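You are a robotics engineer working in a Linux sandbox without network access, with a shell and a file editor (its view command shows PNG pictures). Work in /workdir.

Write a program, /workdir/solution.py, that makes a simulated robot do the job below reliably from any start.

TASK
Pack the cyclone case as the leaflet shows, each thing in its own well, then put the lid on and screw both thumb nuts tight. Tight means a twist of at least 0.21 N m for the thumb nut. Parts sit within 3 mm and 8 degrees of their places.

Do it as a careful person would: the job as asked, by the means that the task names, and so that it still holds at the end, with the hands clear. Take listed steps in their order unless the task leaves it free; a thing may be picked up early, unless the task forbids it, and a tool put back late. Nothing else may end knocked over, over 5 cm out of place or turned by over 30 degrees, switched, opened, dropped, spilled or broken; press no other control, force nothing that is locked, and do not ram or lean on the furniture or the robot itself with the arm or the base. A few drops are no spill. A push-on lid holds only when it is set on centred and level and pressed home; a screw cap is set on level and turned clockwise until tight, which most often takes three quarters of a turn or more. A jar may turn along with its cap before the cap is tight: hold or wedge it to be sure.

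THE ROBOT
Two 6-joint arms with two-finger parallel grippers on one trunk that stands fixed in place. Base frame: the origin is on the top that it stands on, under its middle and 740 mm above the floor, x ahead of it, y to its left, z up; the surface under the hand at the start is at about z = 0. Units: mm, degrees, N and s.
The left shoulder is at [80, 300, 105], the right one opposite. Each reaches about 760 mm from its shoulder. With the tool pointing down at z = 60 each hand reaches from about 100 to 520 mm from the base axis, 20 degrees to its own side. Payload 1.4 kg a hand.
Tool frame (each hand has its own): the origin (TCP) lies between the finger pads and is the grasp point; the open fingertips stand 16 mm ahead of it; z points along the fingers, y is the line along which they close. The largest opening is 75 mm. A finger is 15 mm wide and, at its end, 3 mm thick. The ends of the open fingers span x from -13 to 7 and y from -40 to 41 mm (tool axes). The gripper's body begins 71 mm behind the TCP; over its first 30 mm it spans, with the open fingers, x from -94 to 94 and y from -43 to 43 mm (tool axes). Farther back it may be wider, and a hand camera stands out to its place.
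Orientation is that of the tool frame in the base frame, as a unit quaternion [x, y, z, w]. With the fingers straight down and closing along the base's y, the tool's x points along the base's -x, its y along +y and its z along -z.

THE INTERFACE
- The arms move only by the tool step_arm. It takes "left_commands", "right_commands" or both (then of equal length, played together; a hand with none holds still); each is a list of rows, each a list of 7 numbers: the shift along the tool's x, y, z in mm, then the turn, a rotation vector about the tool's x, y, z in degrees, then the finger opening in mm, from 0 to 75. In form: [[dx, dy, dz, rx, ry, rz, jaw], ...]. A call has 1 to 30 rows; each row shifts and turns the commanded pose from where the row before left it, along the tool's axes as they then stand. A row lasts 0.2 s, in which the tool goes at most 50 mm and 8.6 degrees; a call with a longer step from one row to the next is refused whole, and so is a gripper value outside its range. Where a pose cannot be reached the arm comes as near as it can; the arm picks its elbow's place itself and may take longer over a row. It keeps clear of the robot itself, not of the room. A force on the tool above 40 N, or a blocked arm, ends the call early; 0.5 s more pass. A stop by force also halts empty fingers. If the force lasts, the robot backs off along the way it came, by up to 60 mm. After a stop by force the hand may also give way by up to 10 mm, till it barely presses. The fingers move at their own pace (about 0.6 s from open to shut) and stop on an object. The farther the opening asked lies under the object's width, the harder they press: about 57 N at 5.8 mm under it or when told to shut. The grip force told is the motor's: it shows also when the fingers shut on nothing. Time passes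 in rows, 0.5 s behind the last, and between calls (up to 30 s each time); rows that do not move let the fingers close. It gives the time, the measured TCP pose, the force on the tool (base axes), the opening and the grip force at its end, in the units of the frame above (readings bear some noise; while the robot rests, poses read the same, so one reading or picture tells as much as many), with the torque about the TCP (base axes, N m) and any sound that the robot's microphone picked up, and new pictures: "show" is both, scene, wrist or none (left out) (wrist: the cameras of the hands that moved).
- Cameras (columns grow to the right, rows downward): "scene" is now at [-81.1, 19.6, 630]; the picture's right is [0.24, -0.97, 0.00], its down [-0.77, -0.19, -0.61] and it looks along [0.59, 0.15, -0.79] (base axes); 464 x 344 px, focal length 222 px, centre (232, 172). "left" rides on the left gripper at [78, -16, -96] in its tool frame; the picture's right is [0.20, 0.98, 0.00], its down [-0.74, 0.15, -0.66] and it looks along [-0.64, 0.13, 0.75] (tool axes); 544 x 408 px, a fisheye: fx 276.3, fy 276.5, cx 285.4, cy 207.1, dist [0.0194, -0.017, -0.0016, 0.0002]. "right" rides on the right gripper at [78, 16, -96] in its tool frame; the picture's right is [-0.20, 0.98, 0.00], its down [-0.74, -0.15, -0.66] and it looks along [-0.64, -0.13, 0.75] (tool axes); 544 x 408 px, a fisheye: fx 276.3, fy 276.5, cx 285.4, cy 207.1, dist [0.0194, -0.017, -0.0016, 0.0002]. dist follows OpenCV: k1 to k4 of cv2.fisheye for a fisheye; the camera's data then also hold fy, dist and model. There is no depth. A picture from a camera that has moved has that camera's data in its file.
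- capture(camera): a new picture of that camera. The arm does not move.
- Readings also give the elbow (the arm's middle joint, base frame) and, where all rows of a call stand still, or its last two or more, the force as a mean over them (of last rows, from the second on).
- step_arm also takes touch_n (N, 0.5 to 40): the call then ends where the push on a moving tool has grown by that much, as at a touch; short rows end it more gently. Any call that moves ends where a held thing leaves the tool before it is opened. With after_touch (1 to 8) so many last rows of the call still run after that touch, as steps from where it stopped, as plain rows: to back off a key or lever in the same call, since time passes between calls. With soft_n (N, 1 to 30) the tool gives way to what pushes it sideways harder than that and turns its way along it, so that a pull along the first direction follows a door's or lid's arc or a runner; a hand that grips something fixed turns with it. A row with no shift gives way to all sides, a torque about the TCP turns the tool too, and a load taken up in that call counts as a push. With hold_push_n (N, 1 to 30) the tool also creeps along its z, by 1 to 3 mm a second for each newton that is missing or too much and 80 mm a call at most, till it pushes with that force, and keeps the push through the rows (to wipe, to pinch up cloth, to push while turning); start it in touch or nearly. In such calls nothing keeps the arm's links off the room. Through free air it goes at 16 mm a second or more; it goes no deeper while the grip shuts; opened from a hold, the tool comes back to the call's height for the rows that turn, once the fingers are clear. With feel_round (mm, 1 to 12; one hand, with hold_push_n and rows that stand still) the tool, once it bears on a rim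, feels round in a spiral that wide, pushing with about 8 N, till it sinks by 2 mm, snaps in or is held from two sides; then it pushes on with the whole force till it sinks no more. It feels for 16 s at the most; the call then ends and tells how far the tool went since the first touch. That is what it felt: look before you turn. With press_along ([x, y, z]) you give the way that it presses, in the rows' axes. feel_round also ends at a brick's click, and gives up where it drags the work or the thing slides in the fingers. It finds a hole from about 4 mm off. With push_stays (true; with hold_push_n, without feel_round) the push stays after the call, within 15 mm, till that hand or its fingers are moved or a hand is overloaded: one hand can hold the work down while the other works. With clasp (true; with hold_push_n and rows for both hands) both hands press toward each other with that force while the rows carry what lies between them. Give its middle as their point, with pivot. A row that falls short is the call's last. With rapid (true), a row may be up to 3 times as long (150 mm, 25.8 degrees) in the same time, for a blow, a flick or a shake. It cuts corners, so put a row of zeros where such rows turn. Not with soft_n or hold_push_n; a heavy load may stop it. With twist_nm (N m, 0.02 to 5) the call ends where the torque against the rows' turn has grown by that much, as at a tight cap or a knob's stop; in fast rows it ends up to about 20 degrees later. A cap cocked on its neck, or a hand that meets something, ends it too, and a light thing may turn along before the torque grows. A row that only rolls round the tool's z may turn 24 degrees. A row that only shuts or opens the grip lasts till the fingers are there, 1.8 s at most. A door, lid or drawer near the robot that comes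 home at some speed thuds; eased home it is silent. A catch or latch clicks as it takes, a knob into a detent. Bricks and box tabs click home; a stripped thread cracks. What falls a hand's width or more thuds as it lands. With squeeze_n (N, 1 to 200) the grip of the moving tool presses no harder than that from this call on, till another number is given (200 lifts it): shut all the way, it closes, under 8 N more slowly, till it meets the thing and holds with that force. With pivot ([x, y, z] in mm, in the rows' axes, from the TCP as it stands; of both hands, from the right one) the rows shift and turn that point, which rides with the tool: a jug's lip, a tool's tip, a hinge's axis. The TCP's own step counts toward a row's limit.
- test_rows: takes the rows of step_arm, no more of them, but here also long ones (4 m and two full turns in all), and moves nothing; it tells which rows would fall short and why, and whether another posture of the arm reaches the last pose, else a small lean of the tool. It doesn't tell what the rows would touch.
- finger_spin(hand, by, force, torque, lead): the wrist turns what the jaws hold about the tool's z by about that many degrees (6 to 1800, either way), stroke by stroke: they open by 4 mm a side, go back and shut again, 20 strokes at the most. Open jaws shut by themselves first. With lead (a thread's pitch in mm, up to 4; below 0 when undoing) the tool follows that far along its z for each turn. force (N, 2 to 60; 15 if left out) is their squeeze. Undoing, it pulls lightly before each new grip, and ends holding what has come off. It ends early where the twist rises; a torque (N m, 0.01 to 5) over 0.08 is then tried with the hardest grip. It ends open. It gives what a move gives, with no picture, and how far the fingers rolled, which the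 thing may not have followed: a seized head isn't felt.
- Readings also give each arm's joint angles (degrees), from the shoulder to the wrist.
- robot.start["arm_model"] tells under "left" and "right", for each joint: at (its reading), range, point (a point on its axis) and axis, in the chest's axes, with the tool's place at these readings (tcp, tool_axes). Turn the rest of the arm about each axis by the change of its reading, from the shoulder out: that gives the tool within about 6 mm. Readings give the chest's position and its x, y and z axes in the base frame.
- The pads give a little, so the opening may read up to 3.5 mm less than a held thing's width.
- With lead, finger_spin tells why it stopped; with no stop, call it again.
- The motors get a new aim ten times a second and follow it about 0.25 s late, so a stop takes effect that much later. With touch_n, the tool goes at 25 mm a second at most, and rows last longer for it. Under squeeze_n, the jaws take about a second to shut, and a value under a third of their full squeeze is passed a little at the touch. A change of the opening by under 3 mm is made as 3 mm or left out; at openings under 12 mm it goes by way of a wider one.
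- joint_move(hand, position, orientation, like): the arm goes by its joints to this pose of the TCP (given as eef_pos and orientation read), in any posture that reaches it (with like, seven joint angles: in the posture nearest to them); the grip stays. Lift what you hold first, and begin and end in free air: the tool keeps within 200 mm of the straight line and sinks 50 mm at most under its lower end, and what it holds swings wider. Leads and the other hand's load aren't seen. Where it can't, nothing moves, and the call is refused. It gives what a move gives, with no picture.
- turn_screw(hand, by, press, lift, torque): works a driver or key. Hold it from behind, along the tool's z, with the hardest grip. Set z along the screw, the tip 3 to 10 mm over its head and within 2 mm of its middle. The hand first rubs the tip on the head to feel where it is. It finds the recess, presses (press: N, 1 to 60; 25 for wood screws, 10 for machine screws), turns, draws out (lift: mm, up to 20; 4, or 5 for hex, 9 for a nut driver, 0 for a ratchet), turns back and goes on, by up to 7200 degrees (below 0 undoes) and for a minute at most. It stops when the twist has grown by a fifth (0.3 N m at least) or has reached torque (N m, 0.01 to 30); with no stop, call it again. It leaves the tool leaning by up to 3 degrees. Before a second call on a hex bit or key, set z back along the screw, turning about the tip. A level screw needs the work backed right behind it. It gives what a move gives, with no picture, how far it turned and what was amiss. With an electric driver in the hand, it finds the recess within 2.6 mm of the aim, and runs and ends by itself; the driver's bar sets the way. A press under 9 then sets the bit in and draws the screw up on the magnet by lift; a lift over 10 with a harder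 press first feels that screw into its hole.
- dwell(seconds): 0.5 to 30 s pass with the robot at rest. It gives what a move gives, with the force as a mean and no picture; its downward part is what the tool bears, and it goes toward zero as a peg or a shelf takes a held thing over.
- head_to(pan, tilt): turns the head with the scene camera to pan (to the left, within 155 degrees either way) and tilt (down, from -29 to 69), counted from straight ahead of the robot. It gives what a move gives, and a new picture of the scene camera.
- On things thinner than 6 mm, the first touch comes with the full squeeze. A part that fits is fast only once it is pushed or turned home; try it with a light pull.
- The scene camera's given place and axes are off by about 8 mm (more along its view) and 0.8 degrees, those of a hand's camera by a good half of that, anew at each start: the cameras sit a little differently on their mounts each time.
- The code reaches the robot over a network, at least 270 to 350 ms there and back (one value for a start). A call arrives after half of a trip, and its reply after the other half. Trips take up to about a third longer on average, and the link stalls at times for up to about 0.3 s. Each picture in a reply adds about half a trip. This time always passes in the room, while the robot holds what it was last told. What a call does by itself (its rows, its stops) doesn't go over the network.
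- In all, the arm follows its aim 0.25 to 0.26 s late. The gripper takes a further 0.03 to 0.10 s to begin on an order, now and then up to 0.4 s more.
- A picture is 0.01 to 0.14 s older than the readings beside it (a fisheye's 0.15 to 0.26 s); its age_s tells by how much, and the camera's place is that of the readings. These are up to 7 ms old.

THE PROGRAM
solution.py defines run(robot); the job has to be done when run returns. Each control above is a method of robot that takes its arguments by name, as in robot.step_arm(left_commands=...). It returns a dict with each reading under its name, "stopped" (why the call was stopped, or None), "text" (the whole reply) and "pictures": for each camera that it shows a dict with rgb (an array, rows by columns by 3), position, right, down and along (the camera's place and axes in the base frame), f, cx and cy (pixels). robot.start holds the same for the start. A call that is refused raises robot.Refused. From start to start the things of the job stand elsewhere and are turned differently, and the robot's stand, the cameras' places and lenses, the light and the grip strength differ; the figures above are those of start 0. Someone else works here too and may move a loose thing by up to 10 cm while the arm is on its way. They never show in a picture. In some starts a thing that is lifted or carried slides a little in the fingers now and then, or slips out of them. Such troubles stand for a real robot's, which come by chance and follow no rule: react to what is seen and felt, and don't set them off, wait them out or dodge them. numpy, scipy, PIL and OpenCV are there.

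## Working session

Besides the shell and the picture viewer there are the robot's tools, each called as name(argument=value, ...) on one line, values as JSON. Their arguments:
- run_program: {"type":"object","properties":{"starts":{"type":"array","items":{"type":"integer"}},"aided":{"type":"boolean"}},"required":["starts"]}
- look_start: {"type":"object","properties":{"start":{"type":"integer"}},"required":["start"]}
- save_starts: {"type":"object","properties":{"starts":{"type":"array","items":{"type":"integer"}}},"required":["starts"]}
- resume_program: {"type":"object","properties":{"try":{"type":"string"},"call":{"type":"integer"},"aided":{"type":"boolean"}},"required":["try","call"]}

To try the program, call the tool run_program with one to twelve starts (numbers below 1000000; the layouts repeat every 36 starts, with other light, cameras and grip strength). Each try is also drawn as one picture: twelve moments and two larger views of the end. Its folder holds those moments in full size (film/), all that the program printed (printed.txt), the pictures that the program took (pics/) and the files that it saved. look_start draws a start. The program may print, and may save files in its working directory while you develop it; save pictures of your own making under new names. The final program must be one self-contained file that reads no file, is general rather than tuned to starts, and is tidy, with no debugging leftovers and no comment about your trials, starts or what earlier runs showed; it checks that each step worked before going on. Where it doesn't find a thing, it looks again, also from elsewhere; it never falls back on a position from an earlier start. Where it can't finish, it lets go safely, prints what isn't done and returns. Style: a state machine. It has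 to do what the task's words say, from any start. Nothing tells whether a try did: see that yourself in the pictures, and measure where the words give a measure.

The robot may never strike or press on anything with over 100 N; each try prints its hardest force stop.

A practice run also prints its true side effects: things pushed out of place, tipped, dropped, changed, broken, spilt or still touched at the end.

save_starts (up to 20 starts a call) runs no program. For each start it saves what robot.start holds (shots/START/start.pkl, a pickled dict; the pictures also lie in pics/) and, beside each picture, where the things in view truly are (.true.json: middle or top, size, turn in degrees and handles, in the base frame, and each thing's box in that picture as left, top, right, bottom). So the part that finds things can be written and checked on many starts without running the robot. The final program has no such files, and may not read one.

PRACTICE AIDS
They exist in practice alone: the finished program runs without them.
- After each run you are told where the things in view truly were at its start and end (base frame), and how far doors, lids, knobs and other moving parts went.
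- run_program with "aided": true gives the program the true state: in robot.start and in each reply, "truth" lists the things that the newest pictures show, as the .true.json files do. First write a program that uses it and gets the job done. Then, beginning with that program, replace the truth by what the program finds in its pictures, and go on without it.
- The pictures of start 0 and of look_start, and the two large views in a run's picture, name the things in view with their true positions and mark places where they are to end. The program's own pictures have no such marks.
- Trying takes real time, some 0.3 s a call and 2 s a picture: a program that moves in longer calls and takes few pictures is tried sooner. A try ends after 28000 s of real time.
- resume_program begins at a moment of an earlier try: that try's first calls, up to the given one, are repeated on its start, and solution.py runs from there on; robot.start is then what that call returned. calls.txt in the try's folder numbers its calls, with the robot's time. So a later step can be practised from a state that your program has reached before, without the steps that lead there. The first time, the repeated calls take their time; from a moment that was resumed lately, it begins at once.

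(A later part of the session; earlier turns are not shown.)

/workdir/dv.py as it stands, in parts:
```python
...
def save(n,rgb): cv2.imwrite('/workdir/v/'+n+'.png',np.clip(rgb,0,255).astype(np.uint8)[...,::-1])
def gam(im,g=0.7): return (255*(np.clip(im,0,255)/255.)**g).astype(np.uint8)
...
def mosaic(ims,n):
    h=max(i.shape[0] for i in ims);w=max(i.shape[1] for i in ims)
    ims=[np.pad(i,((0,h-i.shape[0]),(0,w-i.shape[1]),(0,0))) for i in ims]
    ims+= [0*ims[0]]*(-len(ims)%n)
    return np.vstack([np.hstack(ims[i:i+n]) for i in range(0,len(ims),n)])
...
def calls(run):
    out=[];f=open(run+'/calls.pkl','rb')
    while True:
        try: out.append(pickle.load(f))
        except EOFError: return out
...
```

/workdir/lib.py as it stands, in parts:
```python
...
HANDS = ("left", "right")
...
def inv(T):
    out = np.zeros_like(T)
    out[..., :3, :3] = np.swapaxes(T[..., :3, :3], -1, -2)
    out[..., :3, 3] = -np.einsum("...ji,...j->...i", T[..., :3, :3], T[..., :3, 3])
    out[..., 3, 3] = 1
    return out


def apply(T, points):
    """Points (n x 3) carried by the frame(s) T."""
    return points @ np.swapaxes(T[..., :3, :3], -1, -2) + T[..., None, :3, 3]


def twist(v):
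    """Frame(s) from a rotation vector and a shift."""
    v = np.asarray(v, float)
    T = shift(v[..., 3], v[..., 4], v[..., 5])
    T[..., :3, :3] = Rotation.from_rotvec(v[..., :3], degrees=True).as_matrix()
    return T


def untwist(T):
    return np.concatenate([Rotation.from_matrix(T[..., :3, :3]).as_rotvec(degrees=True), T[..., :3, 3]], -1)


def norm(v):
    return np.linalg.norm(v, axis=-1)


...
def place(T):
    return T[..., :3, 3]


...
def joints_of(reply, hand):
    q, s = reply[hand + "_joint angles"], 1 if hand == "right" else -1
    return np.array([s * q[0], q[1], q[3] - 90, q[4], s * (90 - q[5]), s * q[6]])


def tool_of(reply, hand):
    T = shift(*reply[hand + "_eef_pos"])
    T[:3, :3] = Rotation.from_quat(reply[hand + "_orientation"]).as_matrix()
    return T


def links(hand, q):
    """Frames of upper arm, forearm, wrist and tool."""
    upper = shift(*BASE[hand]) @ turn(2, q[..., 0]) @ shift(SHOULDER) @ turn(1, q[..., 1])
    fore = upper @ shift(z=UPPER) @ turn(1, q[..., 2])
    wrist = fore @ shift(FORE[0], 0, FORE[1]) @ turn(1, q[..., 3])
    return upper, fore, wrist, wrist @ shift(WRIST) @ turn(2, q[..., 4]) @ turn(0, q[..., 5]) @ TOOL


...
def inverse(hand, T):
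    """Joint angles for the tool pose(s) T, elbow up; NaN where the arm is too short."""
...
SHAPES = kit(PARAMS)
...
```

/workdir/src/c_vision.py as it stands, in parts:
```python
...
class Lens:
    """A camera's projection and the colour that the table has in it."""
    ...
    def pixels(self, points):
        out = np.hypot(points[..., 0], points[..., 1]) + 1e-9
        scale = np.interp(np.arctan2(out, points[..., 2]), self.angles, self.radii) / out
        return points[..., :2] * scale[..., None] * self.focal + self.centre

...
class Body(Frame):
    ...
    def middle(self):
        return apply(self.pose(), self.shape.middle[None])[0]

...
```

```bash
cd /workdir; cat > noise.py <<'E'
from dv import *
S=[]
for run in ['runs/013_start2','runs/013_start5']:
  C=calls(run)
  for h in HANDS:
    T=tool_of(C[0][2],h);q0=None;seq=[]
    for n,k,r in C[1:]:
        if n!='step_arm': break
        rows=k[h+'_commands'];T0=T
        for x in rows: T=T@twist([*x[3:6],*x[:3]])
        q=joints_of(r,h)
        if len(rows)==1: seq.append((T,q,q-q0,untwist(inv(T0)@T)))
        q0=q
    S.append((h,seq))
for h,seq in S:
    # radial miss in the stretched posture is independent of the play
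    out=[]
    for T,q,dq,mv in seq:
        a=inverse(h,T);wa=place(links(h,a)[2]);wq=place(links(h,q)[2]);s=place(links(h,q)[0])
        out.append(norm(wa-s)-norm(wq-s))
    out=np.array(out).reshape(4,-1);r=out[3]-out[3].mean()
    print(h,'radial sd by posture',out.std(1),'mean',out.mean(1),'autocorr',[round(np.mean(r[k:]*r[:-k])/r.var(),2) for k in(1,2,3)],'corr with step',np.corrcoef(abs(r),[norm(s[3][3:]) for s in seq[-36:]])[0,1].round(2))
    print('  ',out[3].round(1))
    for j in (0,4,5):
        L=np.array([(inverse(h,T)[j]-q[j],dq[j]) for T,q,dq,mv in seq[:108]]);m=abs(L[:,1])>.3;sg=np.sign(L[m,1]);p=np.mean(L[m,0]*sg)
        print('   joint',j,'play %.2f sd %.2f'%(p,np.std(L[m,0]-p*sg)))
E
python noise.py
```

```text
Traceback (most recent call last):
  File "/workdir/noise.py", line 21, in <module>
    out=np.array(out).reshape(4,-1);r=out[3]-out[3].mean()
ValueError: cannot reshape array of size 145 into shape (4,newaxis)
```

```bash
cd /workdir; sed -i 's/out=np.array(out).reshape(4,-1)/out=np.array(out)[-144:].reshape(4,-1)/' noise.py; python noise.py
```

```text
left radial sd by posture [1.36 1.49 1.15 0.98] mean [ 1.26  0.39 -0.51 -0.91] autocorr [np.float64(0.57), np.float64(0.32), np.float64(0.22)] corr with step -0.18
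   [-0.6  0.8  1.7  0.1 -1.3 -0.2  0.  -0.3  0.5 -0.2  0.7 -0.7 -1.4 -1.8 -2.4 -0.7 -2.1 -1.2 -1.  -0.9 -0.2 -1.  -0.6 -1.6 -1.5 -1.3 -1.4 -1.1  0.1 -1.2 -2.2 -1.7 -0.9
 -2.4 -2.6 -2.3]
   joint 0 play 0.18 sd 0.16
   joint 4 play 0.45 sd 0.18
   joint 5 play 0.34 sd 0.21
right radial sd by posture [0.99 1.36 0.96 0.91] mean [0.75 0.12 0.82 0.05] autocorr [np.float64(0.43), np.float64(0.43), np.float64(0.27)] corr with step -0.19
   [ 1.   1.8  0.7 -0.5  0.8 -0.9 -0.5 -0.9  0.   0.4 -1.4 -0.9 -1.2 -0.7  0.4  0.5  0.5  1.2  1.2  1.6  1.   0.7  1.8 -0.8  0.3  0.2 -0.4  0.  -0.2 -0.6 -0.6 -1.9 -0.1
 -0.5  0.3 -0.9]
   joint 0 play 0.22 sd 0.19
   joint 4 play 0.46 sd 0.19
   joint 5 play 0.37 sd 0.21
left radial sd by posture [1.13 1.74 0.57 0.48] mean [ 0.02 -0.36 -0.9  -0.94] autocorr [np.float64(0.19), np.float64(0.08), np.float64(-0.04)] corr with step 0.1
   [-1.1 -0.9 -2.3 -1.1 -0.9 -0.7 -1.  -1.6 -0.7 -1.5 -1.5 -1.6 -0.6 -0.7 -1.4 -0.5 -1.1 -0.2 -0.5 -1.1 -1.2 -1.8 -0.9 -0.6  0.  -0.3 -0.5 -0.9 -0.6 -0.4 -1.3 -0.5 -0.4
 -1.3 -1.2 -1. ]
   joint 0 play 0.26 sd 0.10
   joint 4 play 0.39 sd 0.16
   joint 5 play 0.36 sd 0.15
right radial sd by posture [0.97 1.62 0.57 0.44] mean [0.6  0.87 1.19 0.35] autocorr [np.float64(0.28), np.float64(0.26), np.float64(0.33)] corr with step -0.27
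   [ 0.6  1.   1.   1.2  1.   0.5  0.7  1.1  0.1 -0.3 -0.   0.3  0.4  0.1  0.5 -0.3  0.4  0.3  0.2  0.6  0.3  0.4  0.6  0.  -0.4  0.9 -0.3  0.2  0.2 -0.3  0.2 -0.4  0.7
  0.7  0.2  0.3]
   joint 0 play 0.27 sd 0.15
   joint 4 play 0.44 sd 0.19
   joint 5 play 0.42 sd 0.14
```

```bash
cd /workdir; cat > crops0.py <<'E'
from dv import *
import col,sys
best={}
for d in col.D:
    if d['name']=='scene': continue
    L=Lens(d['pic'])
    for k,T,t in d['bodies']:
        if k=='nut' or t:
            p=apply(inv(d['cam'])@T,SHAPES[k].middle[None])[0];u=L.pixels(p)
            if 60<u[0]<480 and 45<u[1]<190 and p[2]>0: best.setdefault(k,[]).append((norm(p),id(d),d,u))
ims=[]
for k in sys.argv[1].split(','):
    for far,_,d,u in sorted(best[k],key=lambda x:x[:2])[:int(sys.argv[2])]:
        r=int(max(30,SHAPES[k].radius*276/far*1.0))
        im=np.pad(gam(d['pic']['rgb'],.6),((200,200),(200,200),(0,0)));x,y=np.int32(u)+200
        ims.append(cv2.resize(im[y-r:y+r,x-r:x+r],(300,300),interpolation=cv2.INTER_CUBIC)[::-1,::-1])
save('m',mosaic(ims,6))
E
python crops0.py battery,flask,tube,torch,radio,tin,candle,bandage,matchbox,nut 3
```

```text
(no output)
```

View /workdir/v/m.png

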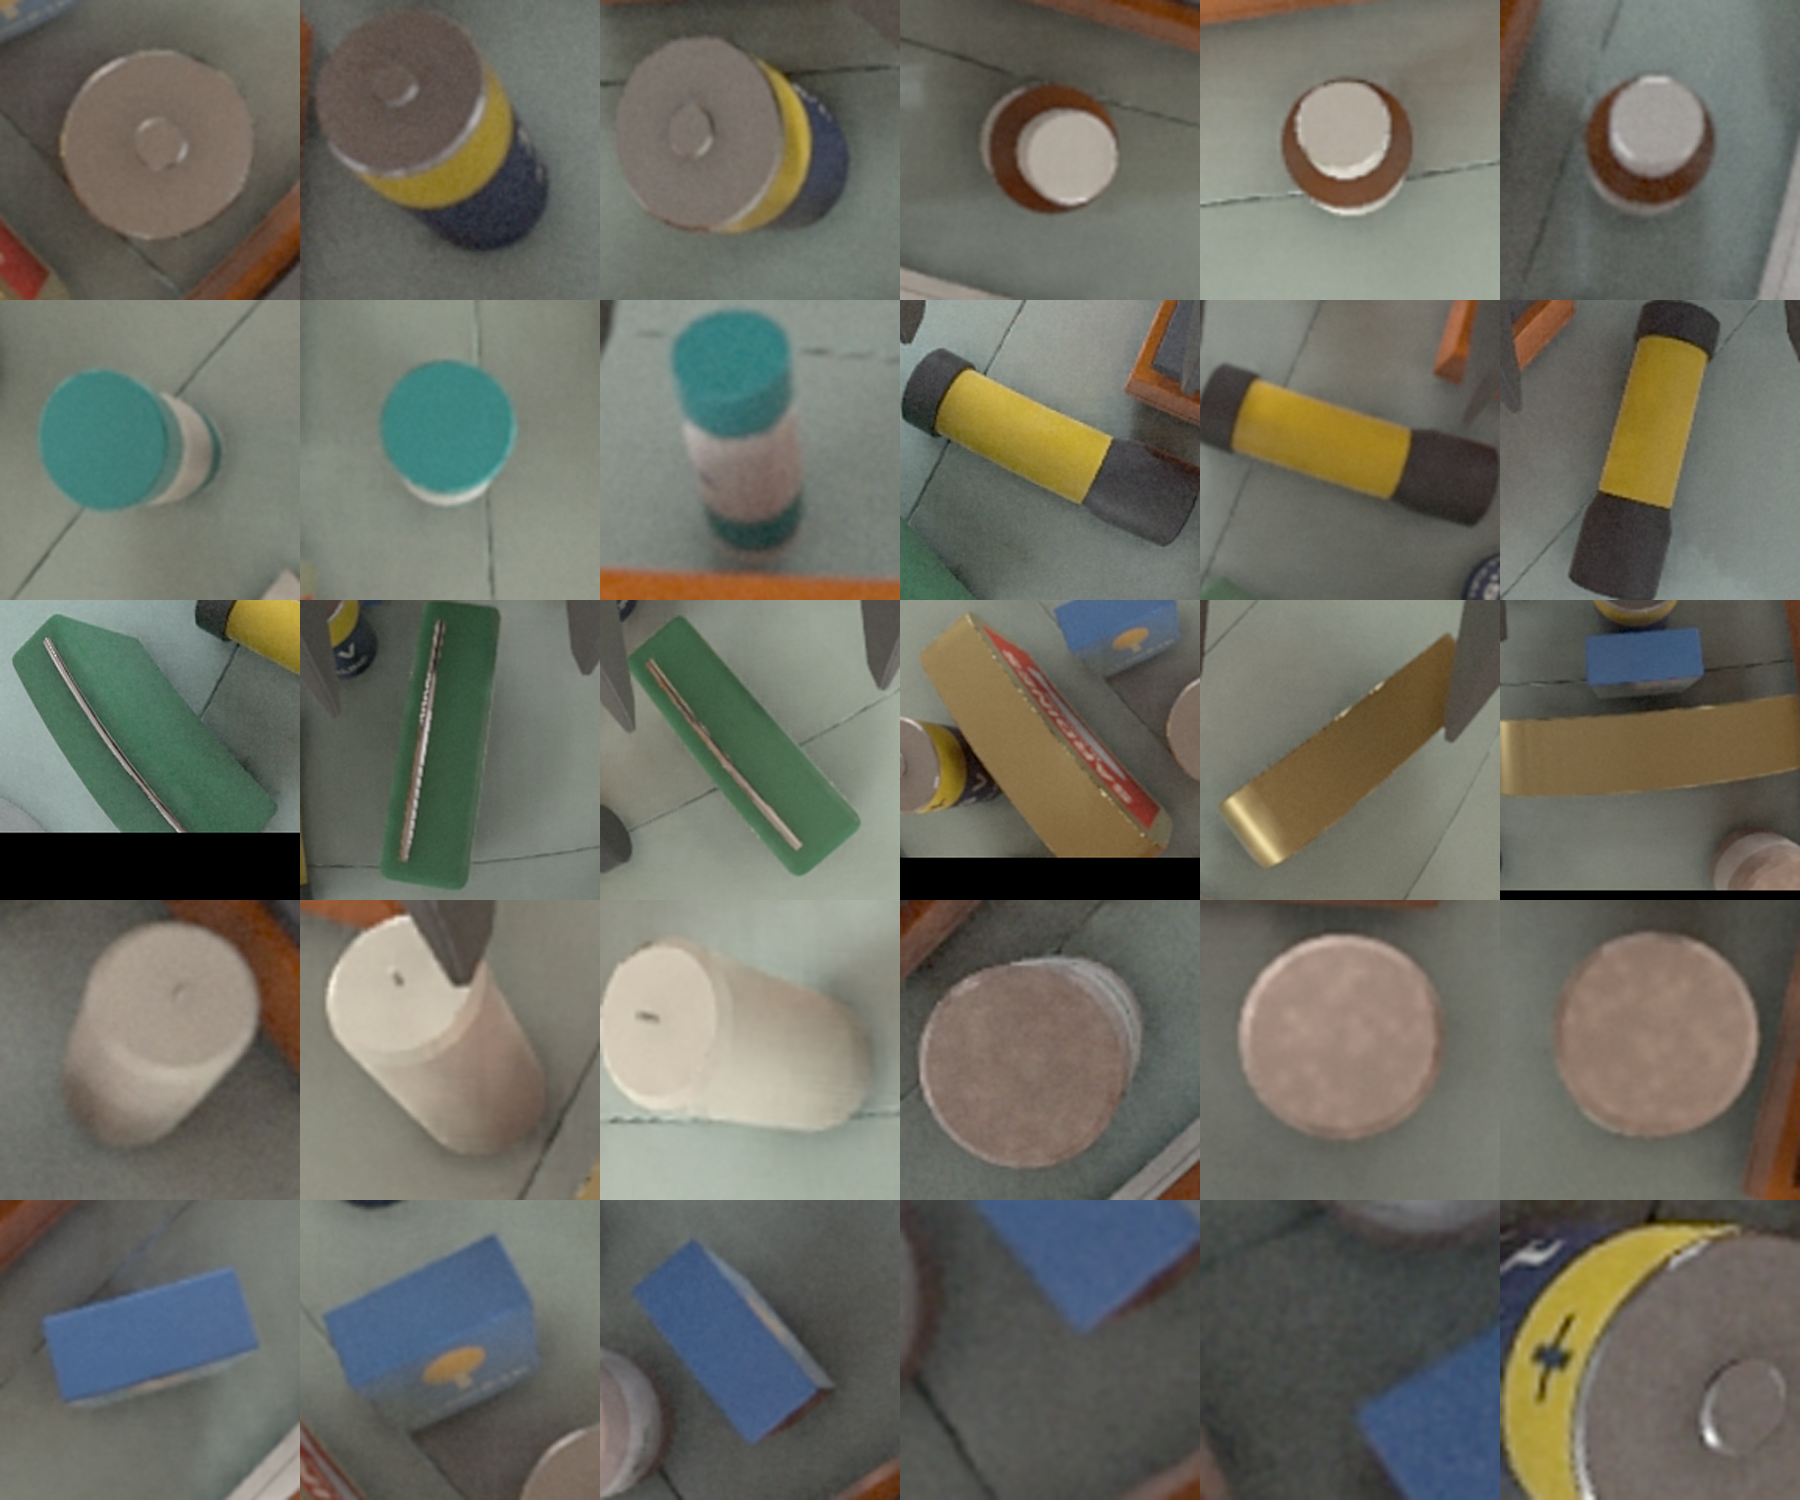

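```bash
cd /workdir && ls && wc -l src/*.py *.py && cat build.sh
```

```text
ba0.pkl
ba0.py
ba1.py
build.sh
cal0.py
cal1.py
col.py
colours.pkl
crops.py
crops0.py
droop.pkl
droop.py
droop2.py
dv.py
ex1.py
ex_lib.py
fake.py
fitp.py
kin0.py
lag.py
lag2.py
layouts.py
lib.py
noise.py
params.pkl
pics
replay.py
runs
shots
solution.py
spy.py
src
start0
t.py
tplan.py
track.pkl
train.py
v
vis0.py
x1.py
x2.py
x3.py
   156 src/a_geom.py
    28 src/b_colours.py
   124 src/b_model.py
   109 src/b_zkit.py
   522 src/c_vision.py
   229 src/d_move.py
   114 src/d_plan.py
    66 ba0.py
    24 ba1.py
    33 cal0.py
    17 cal1.py
    48 col.py
    18 crops.py
    17 crops0.py
    18 droop.py
    41 droop2.py
    61 dv.py
    14 ex1.py
    61 ex_lib.py
    26 fake.py
    71 fitp.py
    21 kin0.py
    13 lag.py
    25 lag2.py
    20 layouts.py
  1282 lib.py
    26 noise.py
    42 replay.py
  1399 solution.py
    22 spy.py
    18 t.py
    23 tplan.py
    18 train.py
    19 vis0.py
    29 x1.py
   110 x2.py
    26 x3.py
  4890 total
#!/bin/bash
# ./build.sh [extra files...]  -> lib.py always; solution.py = lib + extras when extras are given or "final"
cd /workdir
cat src/[a-e]_*.py > lib.py
if [ "$1" = final ]; then cp lib.py solution.py; elif [ -n "$1" ]; then cat lib.py "$@" > solution.py; fi
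```

```bash
cd /workdir && cat src/a_geom.py src/b_model.py src/b_zkit.py
```

```text
"""Pack the cyclone case as its leaflet shows, put the lid on and tighten both thumb nuts.

Every thing is modelled by a few painted convex solids.  Each picture is compared with
these models, and one Kalman filter keeps the places of the things together with the
errors of the arms and cameras.  A state machine then picks, carries and fits one thing
after the other, and checks each step by sight and by feel.
Units: mm, degrees, N and s.
"""
import re
from collections import namedtuple

import cv2
import numpy as np
from scipy.optimize import lsq_linear
from scipy.spatial import ConvexHull
from scipy.spatial.transform import Rotation

# ---------------------------------------------------------------- frames

X, Y, Z = np.eye(3)
EYE = np.eye(4)
HANDS = ("left", "right")


def turn(axis, angle):
    """Frame(s) turned about a coordinate axis (0, 1 or 2)."""
    a = np.radians(angle)
    i, j = (axis + 1) % 3, (axis + 2) % 3
    T = np.zeros(np.shape(a) + (4, 4))
    T[..., axis, axis] = T[..., 3, 3] = 1
    T[..., i, i] = T[..., j, j] = np.cos(a)
    T[..., j, i] = np.sin(a)
    T[..., i, j] = -np.sin(a)
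    return T


def shift(x=0.0, y=0.0, z=0.0):
    """Frame(s) shifted by x, y, z."""
    T = np.zeros(np.broadcast(x, y, z).shape + (4, 4)) + np.eye(4)
    T[..., 0, 3], T[..., 1, 3], T[..., 2, 3] = x, y, z
    return T


def inv(T):
    out = np.zeros_like(T)
    out[..., :3, :3] = np.swapaxes(T[..., :3, :3], -1, -2)
    out[..., :3, 3] = -np.einsum("...ji,...j->...i", T[..., :3, :3], T[..., :3, 3])
    out[..., 3, 3] = 1
    return out


def apply(T, points):
    """Points (n x 3) carried by the frame(s) T."""
    return points @ np.swapaxes(T[..., :3, :3], -1, -2) + T[..., None, :3, 3]


def twist(v):
    """Frame(s) from a rotation vector and a shift."""
    v = np.asarray(v, float)
    T = shift(v[..., 3], v[..., 4], v[..., 5])
    T[..., :3, :3] = Rotation.from_rotvec(v[..., :3], degrees=True).as_matrix()
    return T


def untwist(T):
    return np.concatenate([Rotation.from_matrix(T[..., :3, :3]).as_rotvec(degrees=True), T[..., :3, 3]], -1)


def norm(v):
    return np.linalg.norm(v, axis=-1)


def unit(v):
    return v / (norm(v)[..., None] + 1e-12)


def wrap(angle, period=360.0):
    return (angle + period / 2) % period - period / 2


def heading(v):
    return np.degrees(np.arctan2(v[..., 1], v[..., 0]))


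def between(a, b):
    return np.degrees(np.arccos(np.clip(np.sum(unit(a) * unit(b), -1), -1, 1)))


def place(T):
    return T[..., :3, 3]


# ---------------------------------------------------------------- arm kinematics
# Joints: yaw, shoulder, elbow, wrist pitch, wrist yaw, roll; all zero with the forearm level.

BASE = {"left": np.array([60.0, 300.0, 105.0]), "right": np.array([60.0, -300.0, 105.0])}
SHOULDER, UPPER, FORE, WRIST = 20.0, 264.0, (245.0, 60.0), 74.0
TOOL = turn(1, 90) @ shift(44.0, 0, 166.35)
LOW = np.array([-145.0, -60.0, -70.0, -88.0, -88.0, -118.0])
HIGH = np.array([145.0, 118.0, 85.0, 88.0, 88.0, 118.0])
DOWN = turn(1, 180)


def joints_of(reply, hand):
    q, s = reply[hand + "_joint angles"], 1 if hand == "right" else -1
    return np.array([s * q[0], q[1], q[3] - 90, q[4], s * (90 - q[5]), s * q[6]])


def tool_of(reply, hand):
    T = shift(*reply[hand + "_eef_pos"])
    T[:3, :3] = Rotation.from_quat(reply[hand + "_orientation"]).as_matrix()
    return T


def links(hand, q):
    """Frames of upper arm, forearm, wrist and tool."""
    upper = shift(*BASE[hand]) @ turn(2, q[..., 0]) @ shift(SHOULDER) @ turn(1, q[..., 1])
    fore = upper @ shift(z=UPPER) @ turn(1, q[..., 2])
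    wrist = fore @ shift(FORE[0], 0, FORE[1]) @ turn(1, q[..., 3])
    return upper, fore, wrist, wrist @ shift(WRIST) @ turn(2, q[..., 4]) @ turn(0, q[..., 5]) @ TOOL


def forward(hand, q):
    return links(hand, q)[3]


def inverse(hand, T):
    """Joint angles for the tool pose(s) T, elbow up; NaN where the arm is too short."""
    flange = shift(*-BASE[hand]) @ T @ inv(TOOL)
    yaw = heading(place(flange))
    flange = turn(2, -yaw) @ flange
    side = np.degrees(np.arcsin(np.clip(flange[..., 1, 0], -1, 1)))
    pitch = np.degrees(np.arctan2(-flange[..., 2, 0], flange[..., 0, 0]))
    rest = turn(2, -side) @ turn(1, -pitch) @ flange
    roll = np.degrees(np.arctan2(rest[..., 2, 1], rest[..., 1, 1]))
    out = flange[..., 0, 3] - WRIST * np.cos(np.radians(pitch)) - SHOULDER
    up = flange[..., 2, 3] + WRIST * np.sin(np.radians(pitch))
    fore = np.hypot(*FORE)
    cos = (out ** 2 + up ** 2 - UPPER ** 2 - fore ** 2) / (2 * UPPER * fore)
    bend = np.arccos(np.where(abs(cos) <= 1, cos, np.nan))
    shoulder = np.degrees(np.arctan2(out, up) - np.arctan2(fore * np.sin(bend), UPPER + fore * np.cos(bend)))
    elbow = np.degrees(bend - np.arctan2(*FORE))
    return np.stack([yaw, shoulder, elbow, pitch - shoulder - elbow, side, roll], -1)


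def slopes(hand, q, tip=EYE):
    """The pose of a frame that rides on the tool, and its twist for a degree of each joint."""
    poses = forward(hand, q + np.vstack([np.zeros(6), np.eye(6) * 0.01])) @ tip
    return poses[0], untwist(inv(poses[0]) @ poses[1:]).T / 0.01


def slack(q):
    """Degrees left to the nearest joint limit."""
    return np.nan_to_num(np.minimum(q - LOW, HIGH - q), nan=-99.0).min(-1)


# ---------------------------------------------------------------- shapes

PAINT = {name: i for i, name in enumerate(COLOURS)}
TABLE, UNKNOWN = PAINT["table"], len(PAINT)


class Solid:
    """The convex hull of some points; paints maps a face's direction to another paint."""

    def __init__(self, points, paint, paints=(), bulky=True):
        self.points, self.bulky = np.asarray(points, float), bulky
        hull = ConvexHull(self.points)
        planes, face = np.unique(hull.equations.round(4) + 0.0, axis=0, return_inverse=True)
        self.normal, self.offset = planes[:, :3], planes[:, 3]
        self.paint = np.full(len(planes), PAINT.get(paint, UNKNOWN))
        for direction, other in paints:
            self.paint[self.normal @ direction > 0.95] = PAINT[other]
        edges = np.array([[*np.delete(corners, k), face[i], face[j]]
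                          for i, corners in enumerate(hull.simplices)
                          for k, j in enumerate(hull.neighbors[i]) if face[i] < face[j]])
        self.ends, self.sides = self.points[edges[:, :2]], edges[:, 2:]
        self.sharp = between(*self.normal[self.sides.T]) > 40
        self.triangles, self.face = self.points[hull.simplices], face
        self.middle = (self.points.min(0) + self.points.max(0)) / 2
        self.radius = norm(self.points - self.middle).max()

    def hit(self, origin, rays):
        """Distance along each ray (inf for a miss) and the face that it meets."""
        slope = rays @ self.normal.T
        slope[slope == 0] = 1e-9
        t = -(self.normal @ origin + self.offset) / slope
        enter = np.where(slope < 0, t, -np.inf)
        face, near = enter.argmax(1), enter.max(1)
        return np.where((near > 0) & (near <= np.where(slope > 0, t, np.inf).min(1)), near, np.inf), face

    def distance(self, points):
        """A lower bound of the points' distance from the solid; below zero inside."""
        return (points @ self.normal.T + self.offset).max(-1)


def block(x, y, z, paint, paints=(), bulky=True):
    return Solid([(a, b, c) for a in x for b in y for c in z], paint, paints, bulky)


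def lathe(profile, paint, at=np.eye(4), top=None, sides=24, bulky=True):
    """A solid turned about z from (height, radius) pairs."""
    a = (np.arange(sides) + 0.5) * 2 * np.pi / sides
    grow = 2 / (1 + np.cos(np.pi / sides))
    points = np.array([(grow * r * np.cos(t), grow * r * np.sin(t), z) for z, r in profile for t in a])
    return Solid(apply(at, points), paint, [(at[:3, 2], top)] if top else [], bulky)


def rounded(x, y, z, radius, paint):
    """A block whose edges along y are rounded."""
    a = np.radians(np.arange(0, 91, 22.5))
    return Solid([(cx + sx * radius * (np.cos(t) - 1), b, cz + sz * radius * (np.sin(t) - 1))
                  for sx, cx in zip((-1, 1), x) for sz, cz in zip((-1, 1), z) for b in y for t in a], paint)


def pm(half, middle=0.0):
    return middle - half, middle + half


def rays_near(middle, radius, origin, rays):
    """Indices of the rays that pass through a sphere."""
    to = middle - origin
    gap = to @ to - radius ** 2
    return np.flatnonzero(rays @ to > np.sqrt(gap)) if gap > 0 else np.arange(len(rays))


class Shape:
    """Solids in one frame, with samples of their painted surface."""

    def __init__(self, *solids):
        self.solids = solids
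        corners = np.vstack([s.points for s in solids])
        self.low, self.high = corners.min(0), corners.max(0)
        self.middle = (self.low + self.high) / 2
        self.radius = norm(corners - self.middle).max()
        self.box = np.stack(np.meshgrid(*zip(self.low, self.high)), -1).reshape(-1, 3)
        self.skins = {}

    def skin(self, count):
        """About so many surface samples: points, normals, paints and the area of each."""
        if count not in self.skins:
            triangles = np.vstack([s.triangles for s in self.solids])
            normal = np.vstack([s.normal[s.face] for s in self.solids])
            paint = np.concatenate([s.paint[s.face] for s in self.solids])
            area = norm(np.cross(triangles[:, 1] - triangles[:, 0], triangles[:, 2] - triangles[:, 0])) / 2
            i = np.arange(count) + 0.5
            k = np.searchsorted(np.cumsum(area), i * area.sum() / count)
            u, v = np.sqrt(i * 0.7548777 % 1), i * 0.5698403 % 1
            points = np.einsum("nk,nkj->nj", np.c_[1 - u, u * v, u * (1 - v)], triangles[k])
            bare = np.min([s.distance(points + 0.03 * normal[k]) for s in self.solids], 0) > 0
            self.skins[count] = points[bare], normal[k][bare], paint[k][bare], area.sum() / count
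        return self.skins[count]

    def hit(self, origin, rays):
        depth, paint = np.full(len(rays), np.inf), np.full(len(rays), UNKNOWN)
        for solid in self.solids:
            i = rays_near(solid.middle, solid.radius, origin, rays)
            if len(i):
                t, face = solid.hit(origin, rays[i])
                nearer = t < depth[i]
                depth[i[nearer]], paint[i[nearer]] = t[nearer], solid.paint[face[nearer]]
        return depth, paint

    def distance(self, points):
        return np.min([s.distance(points) for s in self.solids if s.bulky], 0)

    def outline(self, eye, spacing):
        """Points and directions on the edges that may show from the eye, spaced by an angle."""
        ends = []
        for s in self.solids:
            front = (s.normal @ eye + s.offset > 0)[s.sides]
            shown = (front[:, 0] != front[:, 1]) | (s.sharp & front[:, 0])
            ends.append(s.ends[shown & (s.paint[s.sides[:, 0]] != UNKNOWN)])
        a, b = np.vstack(ends).transpose(1, 0, 2)
        run = np.r_[0, np.cumsum(np.radians(between(a - eye, b - eye)))]
        at = np.arange(spacing / 2, run[-1], spacing)
        k = np.searchsorted(run, at) - 1
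        return a[k] + (b - a)[k] * ((at - run[k]) / np.diff(run)[k])[:, None], unit(b - a)[k]


# ---------------------------------------------------------------- the kit and the robot
# A thing's frame lies under its middle, x along its length, its front toward -y.

def kit(p):
    S = {}
    top = p["foam"]
    dec = (top, top + 0.05)
    rounds = [(p["bx"] + i * p["bp"], p["y0"], p["rb"]) for i in range(4)] + [(p["tx"], p["y0"], p["rt"]), (p["fx"], p["y0"], p["rf"])] \
        + [(p["cx"] + i * p["cp"], p["y3"], p["rc"]) for i in range(3)] + [(p["dx"], p["y3"], p["rd"])]
    rects = [(p["rx"], p["y1"], p["ra"], p["rw"]), (p["lx"], p["y1"], p["la"], p["lw"]), (p["s1"], p["y2"], p["sa"], p["sw"]),
             (p["s2"], p["y2"], p["sa"], p["sw"]), (p["mx"], p["y3"], p["ma"], p["mw"])]
    S["case"] = Shape(
        block(pm(140), pm(100), (0, p["tray"]), "orange"),
        block(pm(p["foamx"]), pm(p["foamy"]), (p["tray"], top), "foam"),
        *[lathe([(z, r) for z in dec], "well", shift(x, y), bulky=False) for x, y, r in rounds],
        *[block(pm(a, x), pm(b, y), dec, "well", bulky=False) for x, y, a, b in rects],
        *[lathe([(top, p["studr"]), (102, p["studr"])], "steel", shift(s * p["stud"], p["study"]), sides=12) for s in (-1, 1)])
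    h = p["lid"]
    S["lid"] = Shape(
        block(pm(140), pm(100), (0, h), "orange"),
        block(pm(p["hx"]), pm(p["hy"], p["hc"]), (p["hz"], p["htop"]), "black"),
        *[block(pm(p["hy"], s * (p["hx"] - p["hy"])), pm(p["hy"], p["hc"]), (h, p["hz"]), "black") for s in (-1, 1)],
        block(pm(p["labx"]), (p["laby0"], p["laby1"]), (h, h + 0.05), "white", bulky=False),
        *[lathe([(h, p["hole"]), (h + 0.05, p["hole"])], "black", shift(s * p["holex"], p["holey"]), sides=12, bulky=False) for s in (-1, 1)])
    lean = shift(0, p["leafy"]) @ turn(0, -p["lean"])
    S["leaflet"] = Shape(Solid(apply(lean, block(pm(210), (0, 2), (0, p["leafh"]), "print").points), "print"))
    S["battery"] = Shape(lathe([(0, p["batr"]), (p["bat1"], p["batr"])], "navy"),
                         lathe([(p["bat1"], p["batr"]), (p["bat2"], p["batr"])], "yellow", top="steel"))
    S["tube"] = Shape(lathe([(0, p["tubr"]), (p["tub1"], p["tubr"])], "teal"),
                      lathe([(p["tub1"], p["tubr"]), (p["tub2"], p["tubr"])], "white"),
                      lathe([(p["tub2"], p["tubc"]), (p["tub3"], p["tubc"])], "teal"))
    S["flask"] = Shape(lathe([(0, p["flr"]), (p["fl1"], p["flr"])], "black"),
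                       lathe([(p["fl1"], p["flr"]), (p["fl2"], p["flr"])], "white"),
                       lathe([(p["fl2"], p["flr"]), (p["fl3"], p["flr"]), (p["fl4"], p["fln"])], "brown"),
                       lathe([(p["fl4"], p["flc"]), (p["fl5"], p["flc"])], "white"))
    S["candle"] = Shape(lathe([(0, p["canr"]), (p["canh"], p["canr"])], "wax"))
    S["bandage"] = Shape(lathe([(0, p["banr"]), (p["ban1"], p["banr"])], "pink"),
                         lathe([(p["ban1"], p["banr"]), (p["ban2"], p["banr"])], "white"),
                         lathe([(p["ban2"], p["banr"]), (p["ban3"], p["banr"])], "pink"))
    S["nut"] = Shape(lathe([(0, p["nutr"]), (p["nuth"], p["nutr"])], "black"))
    S["radio"] = Shape(rounded(pm(p["radx"]), pm(p["rady"]), (0, p["radz"]), p["radr"], "green"),
                       block(pm(p["antx"]), pm(p["antr"], p["anty"]), (p["radz"], p["radz"] + 2), "steel", bulky=False),
                       block((p["dial0"], p["dial1"]), (-p["rady"] - 0.05, -p["rady"]), (p["dial2"], p["dial3"]), "wax", bulky=False))
    axis = shift(z=14.5) @ turn(1, 90)
    S["torch"] = Shape(lathe([(p["to0"], p["tor0"]), (p["to1"], p["tor0"])], "black", axis),
                       lathe([(p["to1"], p["tor1"]), (p["to2"], p["tor1"])], "yellow", axis),
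                       lathe([(p["to2"], p["tor1"]), (p["to3"], p["tor2"]), (p["to4"], p["tor2"])], "black", axis, top="steel"))
    S["tin"] = Shape(rounded(pm(p["tinx"]), pm(p["tiny"]), (0, p["tinz"]), p["tinr"], "gold"),
                     block(pm(p["tlx"]), pm(p["tiny"] + 0.05), pm(p["tlz"], 30), "red", bulky=False))
    S["matchbox"] = Shape(block(pm(p["matx"]), pm(p["maty"]), (0, p["matz"]), "blue", [(X, "brown"), (-X, "brown")]))
    return S


PARAMS = dict(foam=38.68, tray=30.84, foamx=135.46, foamy=95.33, stud=121.84, study=0.11, studr=4.57, bx=-112.06, bp=44.09, y0=71.10, y1=21.03, y2=-25.00, y3=-71.03, rb=17.23, tx=63.24, rt=12.76, fx=107.32, rf=14.76, cx=-107.13, cp=47.12, rc=15.71, dx=102.27, rd=18.71, rx=-57.99, ra=48.85, rw=14.75, lx=56.25, la=50.88, lw=15.79, s1=-55.98, s2=56.24, sa=51.84, sw=12.77, mx=43.21, ma=19.28, mw=8.77, lid=53.95, hx=44.46, hy=6.49, hc=0.25, hz=74.69, htop=85.00, labx=84.72, laby0=-73.63, laby1=-39.30, hole=5.17, holex=121.92, holey=0.16, leafy=-97.09, lean=28.20, leafh=300.08, batr=16.60, bat1=39.99, bat2=57.35, tubr=11.93, tub1=19.99, tub2=51.07, tubc=11.92, tub3=64.50, flr=13.85, fl1=12.85, fl2=34.64, fl3=41.82, fl4=49.44, fln=8.32, flc=8.43, fl5=63.38, canr=14.94, canh=55.35, banr=17.99, ban1=14.50, ban2=36.77, ban3=51.00, nutr=15.70, nuth=17.32, radx=47.14, rady=12.80, radz=60.83, radr=1.22, antx=38.19, antr=1.09, anty=5.54, dial0=6.12, dial1=42.77, dial2=35.73, dial3=52.60, to0=-49.69, to1=-36.15, to2=17.83, to3=26.54, to4=49.59, tor0=14.56, tor1=12.40, tor2=14.51, tinx=50.55, tiny=12.04, tinz=58.53, tinr=11.01, tlx=42.97, tlz=22.46, matx=18.39, maty=7.95, matz=52.77, fx0=7.77, fx1=-4.61, fz0=13.83, fz1=14.57, ft0=2.80, fk=6.99, fkz=-11.53, fs=24.42, fsz=-53.41, fxb=-66.07, fzb=-68.60, fti=4.00)


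def finger(p, s):
    """A finger in the tool frame, shut; s is the side of y on which it stands."""
    def back(z):
        return p["fx1"] + (p["fxb"] - p["fx1"]) * (z - p["fz1"]) / (p["fzb"] - p["fz1"])
    f = p["fx0"]
    tip = [(f, 0, p["fz0"]), (f, p["ft0"], p["fz0"]), (p["fx1"], 0, p["fz1"]), (p["fx1"], p["ft0"], p["fz1"])]
    kink = [(f, 0, p["fkz"]), (f, p["fk"], p["fkz"]), (back(p["fkz"]), 0, p["fkz"]), (back(p["fkz"]), p["ft0"] + 1, p["fkz"])]
    root = [(f, 0, p["fsz"]), (f, p["fs"], p["fsz"]), (back(p["fsz"]), 0, p["fsz"]), (back(p["fsz"]), 12, p["fsz"])]
    flip = np.array([1, s, 1])
    return Shape(Solid((tip + kink) * flip, "finger"), Solid((kink + root) * flip, "finger"),
                 block((-85, 10), (-2 * s, 29 * s), (-75, p["fsz"] + 2), None))


SHAPES = kit(PARAMS)
FINGERS = [finger(PARAMS, s) for s in (-1, 1)]
MOUNT = {"left": np.array([[0.2028, -0.7385, -0.6431, 78.2], [0.9792, 0.153, 0.1332, -15.8], [0, -0.6567, 0.7541, -96.1], [0, 0, 0, 1]]),
         "right": np.array([[-0.2028, -0.7385, -0.6431, 78.2], [0.9792, -0.153, -0.1332, 15.8], [0, -0.6567, 0.7541, -96.1], [0, 0, 0, 1]])}
GRIPPER = Shape(block((-98, 12), pm(56), (-105, -58), None), lathe([(-215, 42), (-100, 42)], None, shift(-44), sides=8))
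STALK = {hand: Shape(Solid(np.vstack([apply(MOUNT[hand], block(pm(17), pm(17), (-32, -1), None).points),
                                      block((-20, -10), pm(9), (-135, -110), None).points]), None)) for hand in HANDS}
UPPER_ARM = Shape(block(pm(48), pm(50), (-45, UPPER + 48), None))
FOREARM = Shape(Solid([(x, y, z) for x, zs in ((-48, (-48, 85)), (60, (-10, 100)), (290, (15, 105))) for y in pm(50) for z in zs], None))
WRIST_BLOCK = Shape(block((-42, 112), pm(48), (-40, 82), None))
FOOT = Shape(block(pm(42), pm(105), (0, 12), None), lathe([(0, 52), (130, 60)], None, sides=8))
POLE = Shape(lathe([(0, 55), (45, 55)], None, sides=12), lathe([(0, 28), (560, 28)], None, sides=8))


BULK = {"leaflet": Shape(Solid([(x, y, z) for x in pm(212) for y, z in ((-98, 0), (38, 267), (48, 267), (110, 0))], None))}
# period: the turn after which a thing looks the same (0 if round); holds: x, z and width of the places to grip.
Kind = namedtuple("Kind", "count period telltale holds")
KINDS = {
    "case": Kind(1, 360, "foam", ()),
    "lid": Kind(1, 360, "orange", [(0, 79, 13), (-15, 79, 13), (15, 79, 13)]),
    "battery": Kind(4, 0, "navy", [(0, 49, 33)]),
    "flask": Kind(1, 0, "brown", [(0, 59, 17)]),
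    "tube": Kind(1, 0, "teal", [(0, 53, 24)]),
    "torch": Kind(1, 360, "yellow", [(0, 19, 25), (-15, 19, 25)]),
    "radio": Kind(1, 360, "green", [(0, 49, 28), (-20, 49, 28), (20, 49, 28)]),
    "tin": Kind(2, 180, "gold", [(0, 49, 24), (-20, 49, 24), (20, 49, 24)]),
    "candle": Kind(3, 0, "wax", [(0, 47, 30)]),
    "bandage": Kind(1, 0, "pink", [(0, 45, 36)]),
    "matchbox": Kind(1, 180, "blue", [(0, 45, 16)]),
    "nut": Kind(2, 0, "black", [(0, 13, 31)]),
}
FOAM, FLOOR = 39.5, 12.0
STEPS = [[("battery", x, 71.0, FLOOR) for x in (-112.0, -68.0, -24.0, 20.0)],
         [("flask", 107.3, 71.0, FLOOR), ("tube", 63.2, 71.0, FLOOR)],
         [("torch", 56.2, 21.0, 29.0), ("radio", -58.0, 21.0, FLOOR)],
         [("tin", x, -25.0, FLOOR) for x in (-56.0, 56.2)],
         [("candle", x, -71.0, FLOOR) for x in (-107.1, -60.0, -12.9)],
         [("bandage", 102.3, -71.0, FLOOR), ("matchbox", 43.2, -71.0, FLOOR)]]
```

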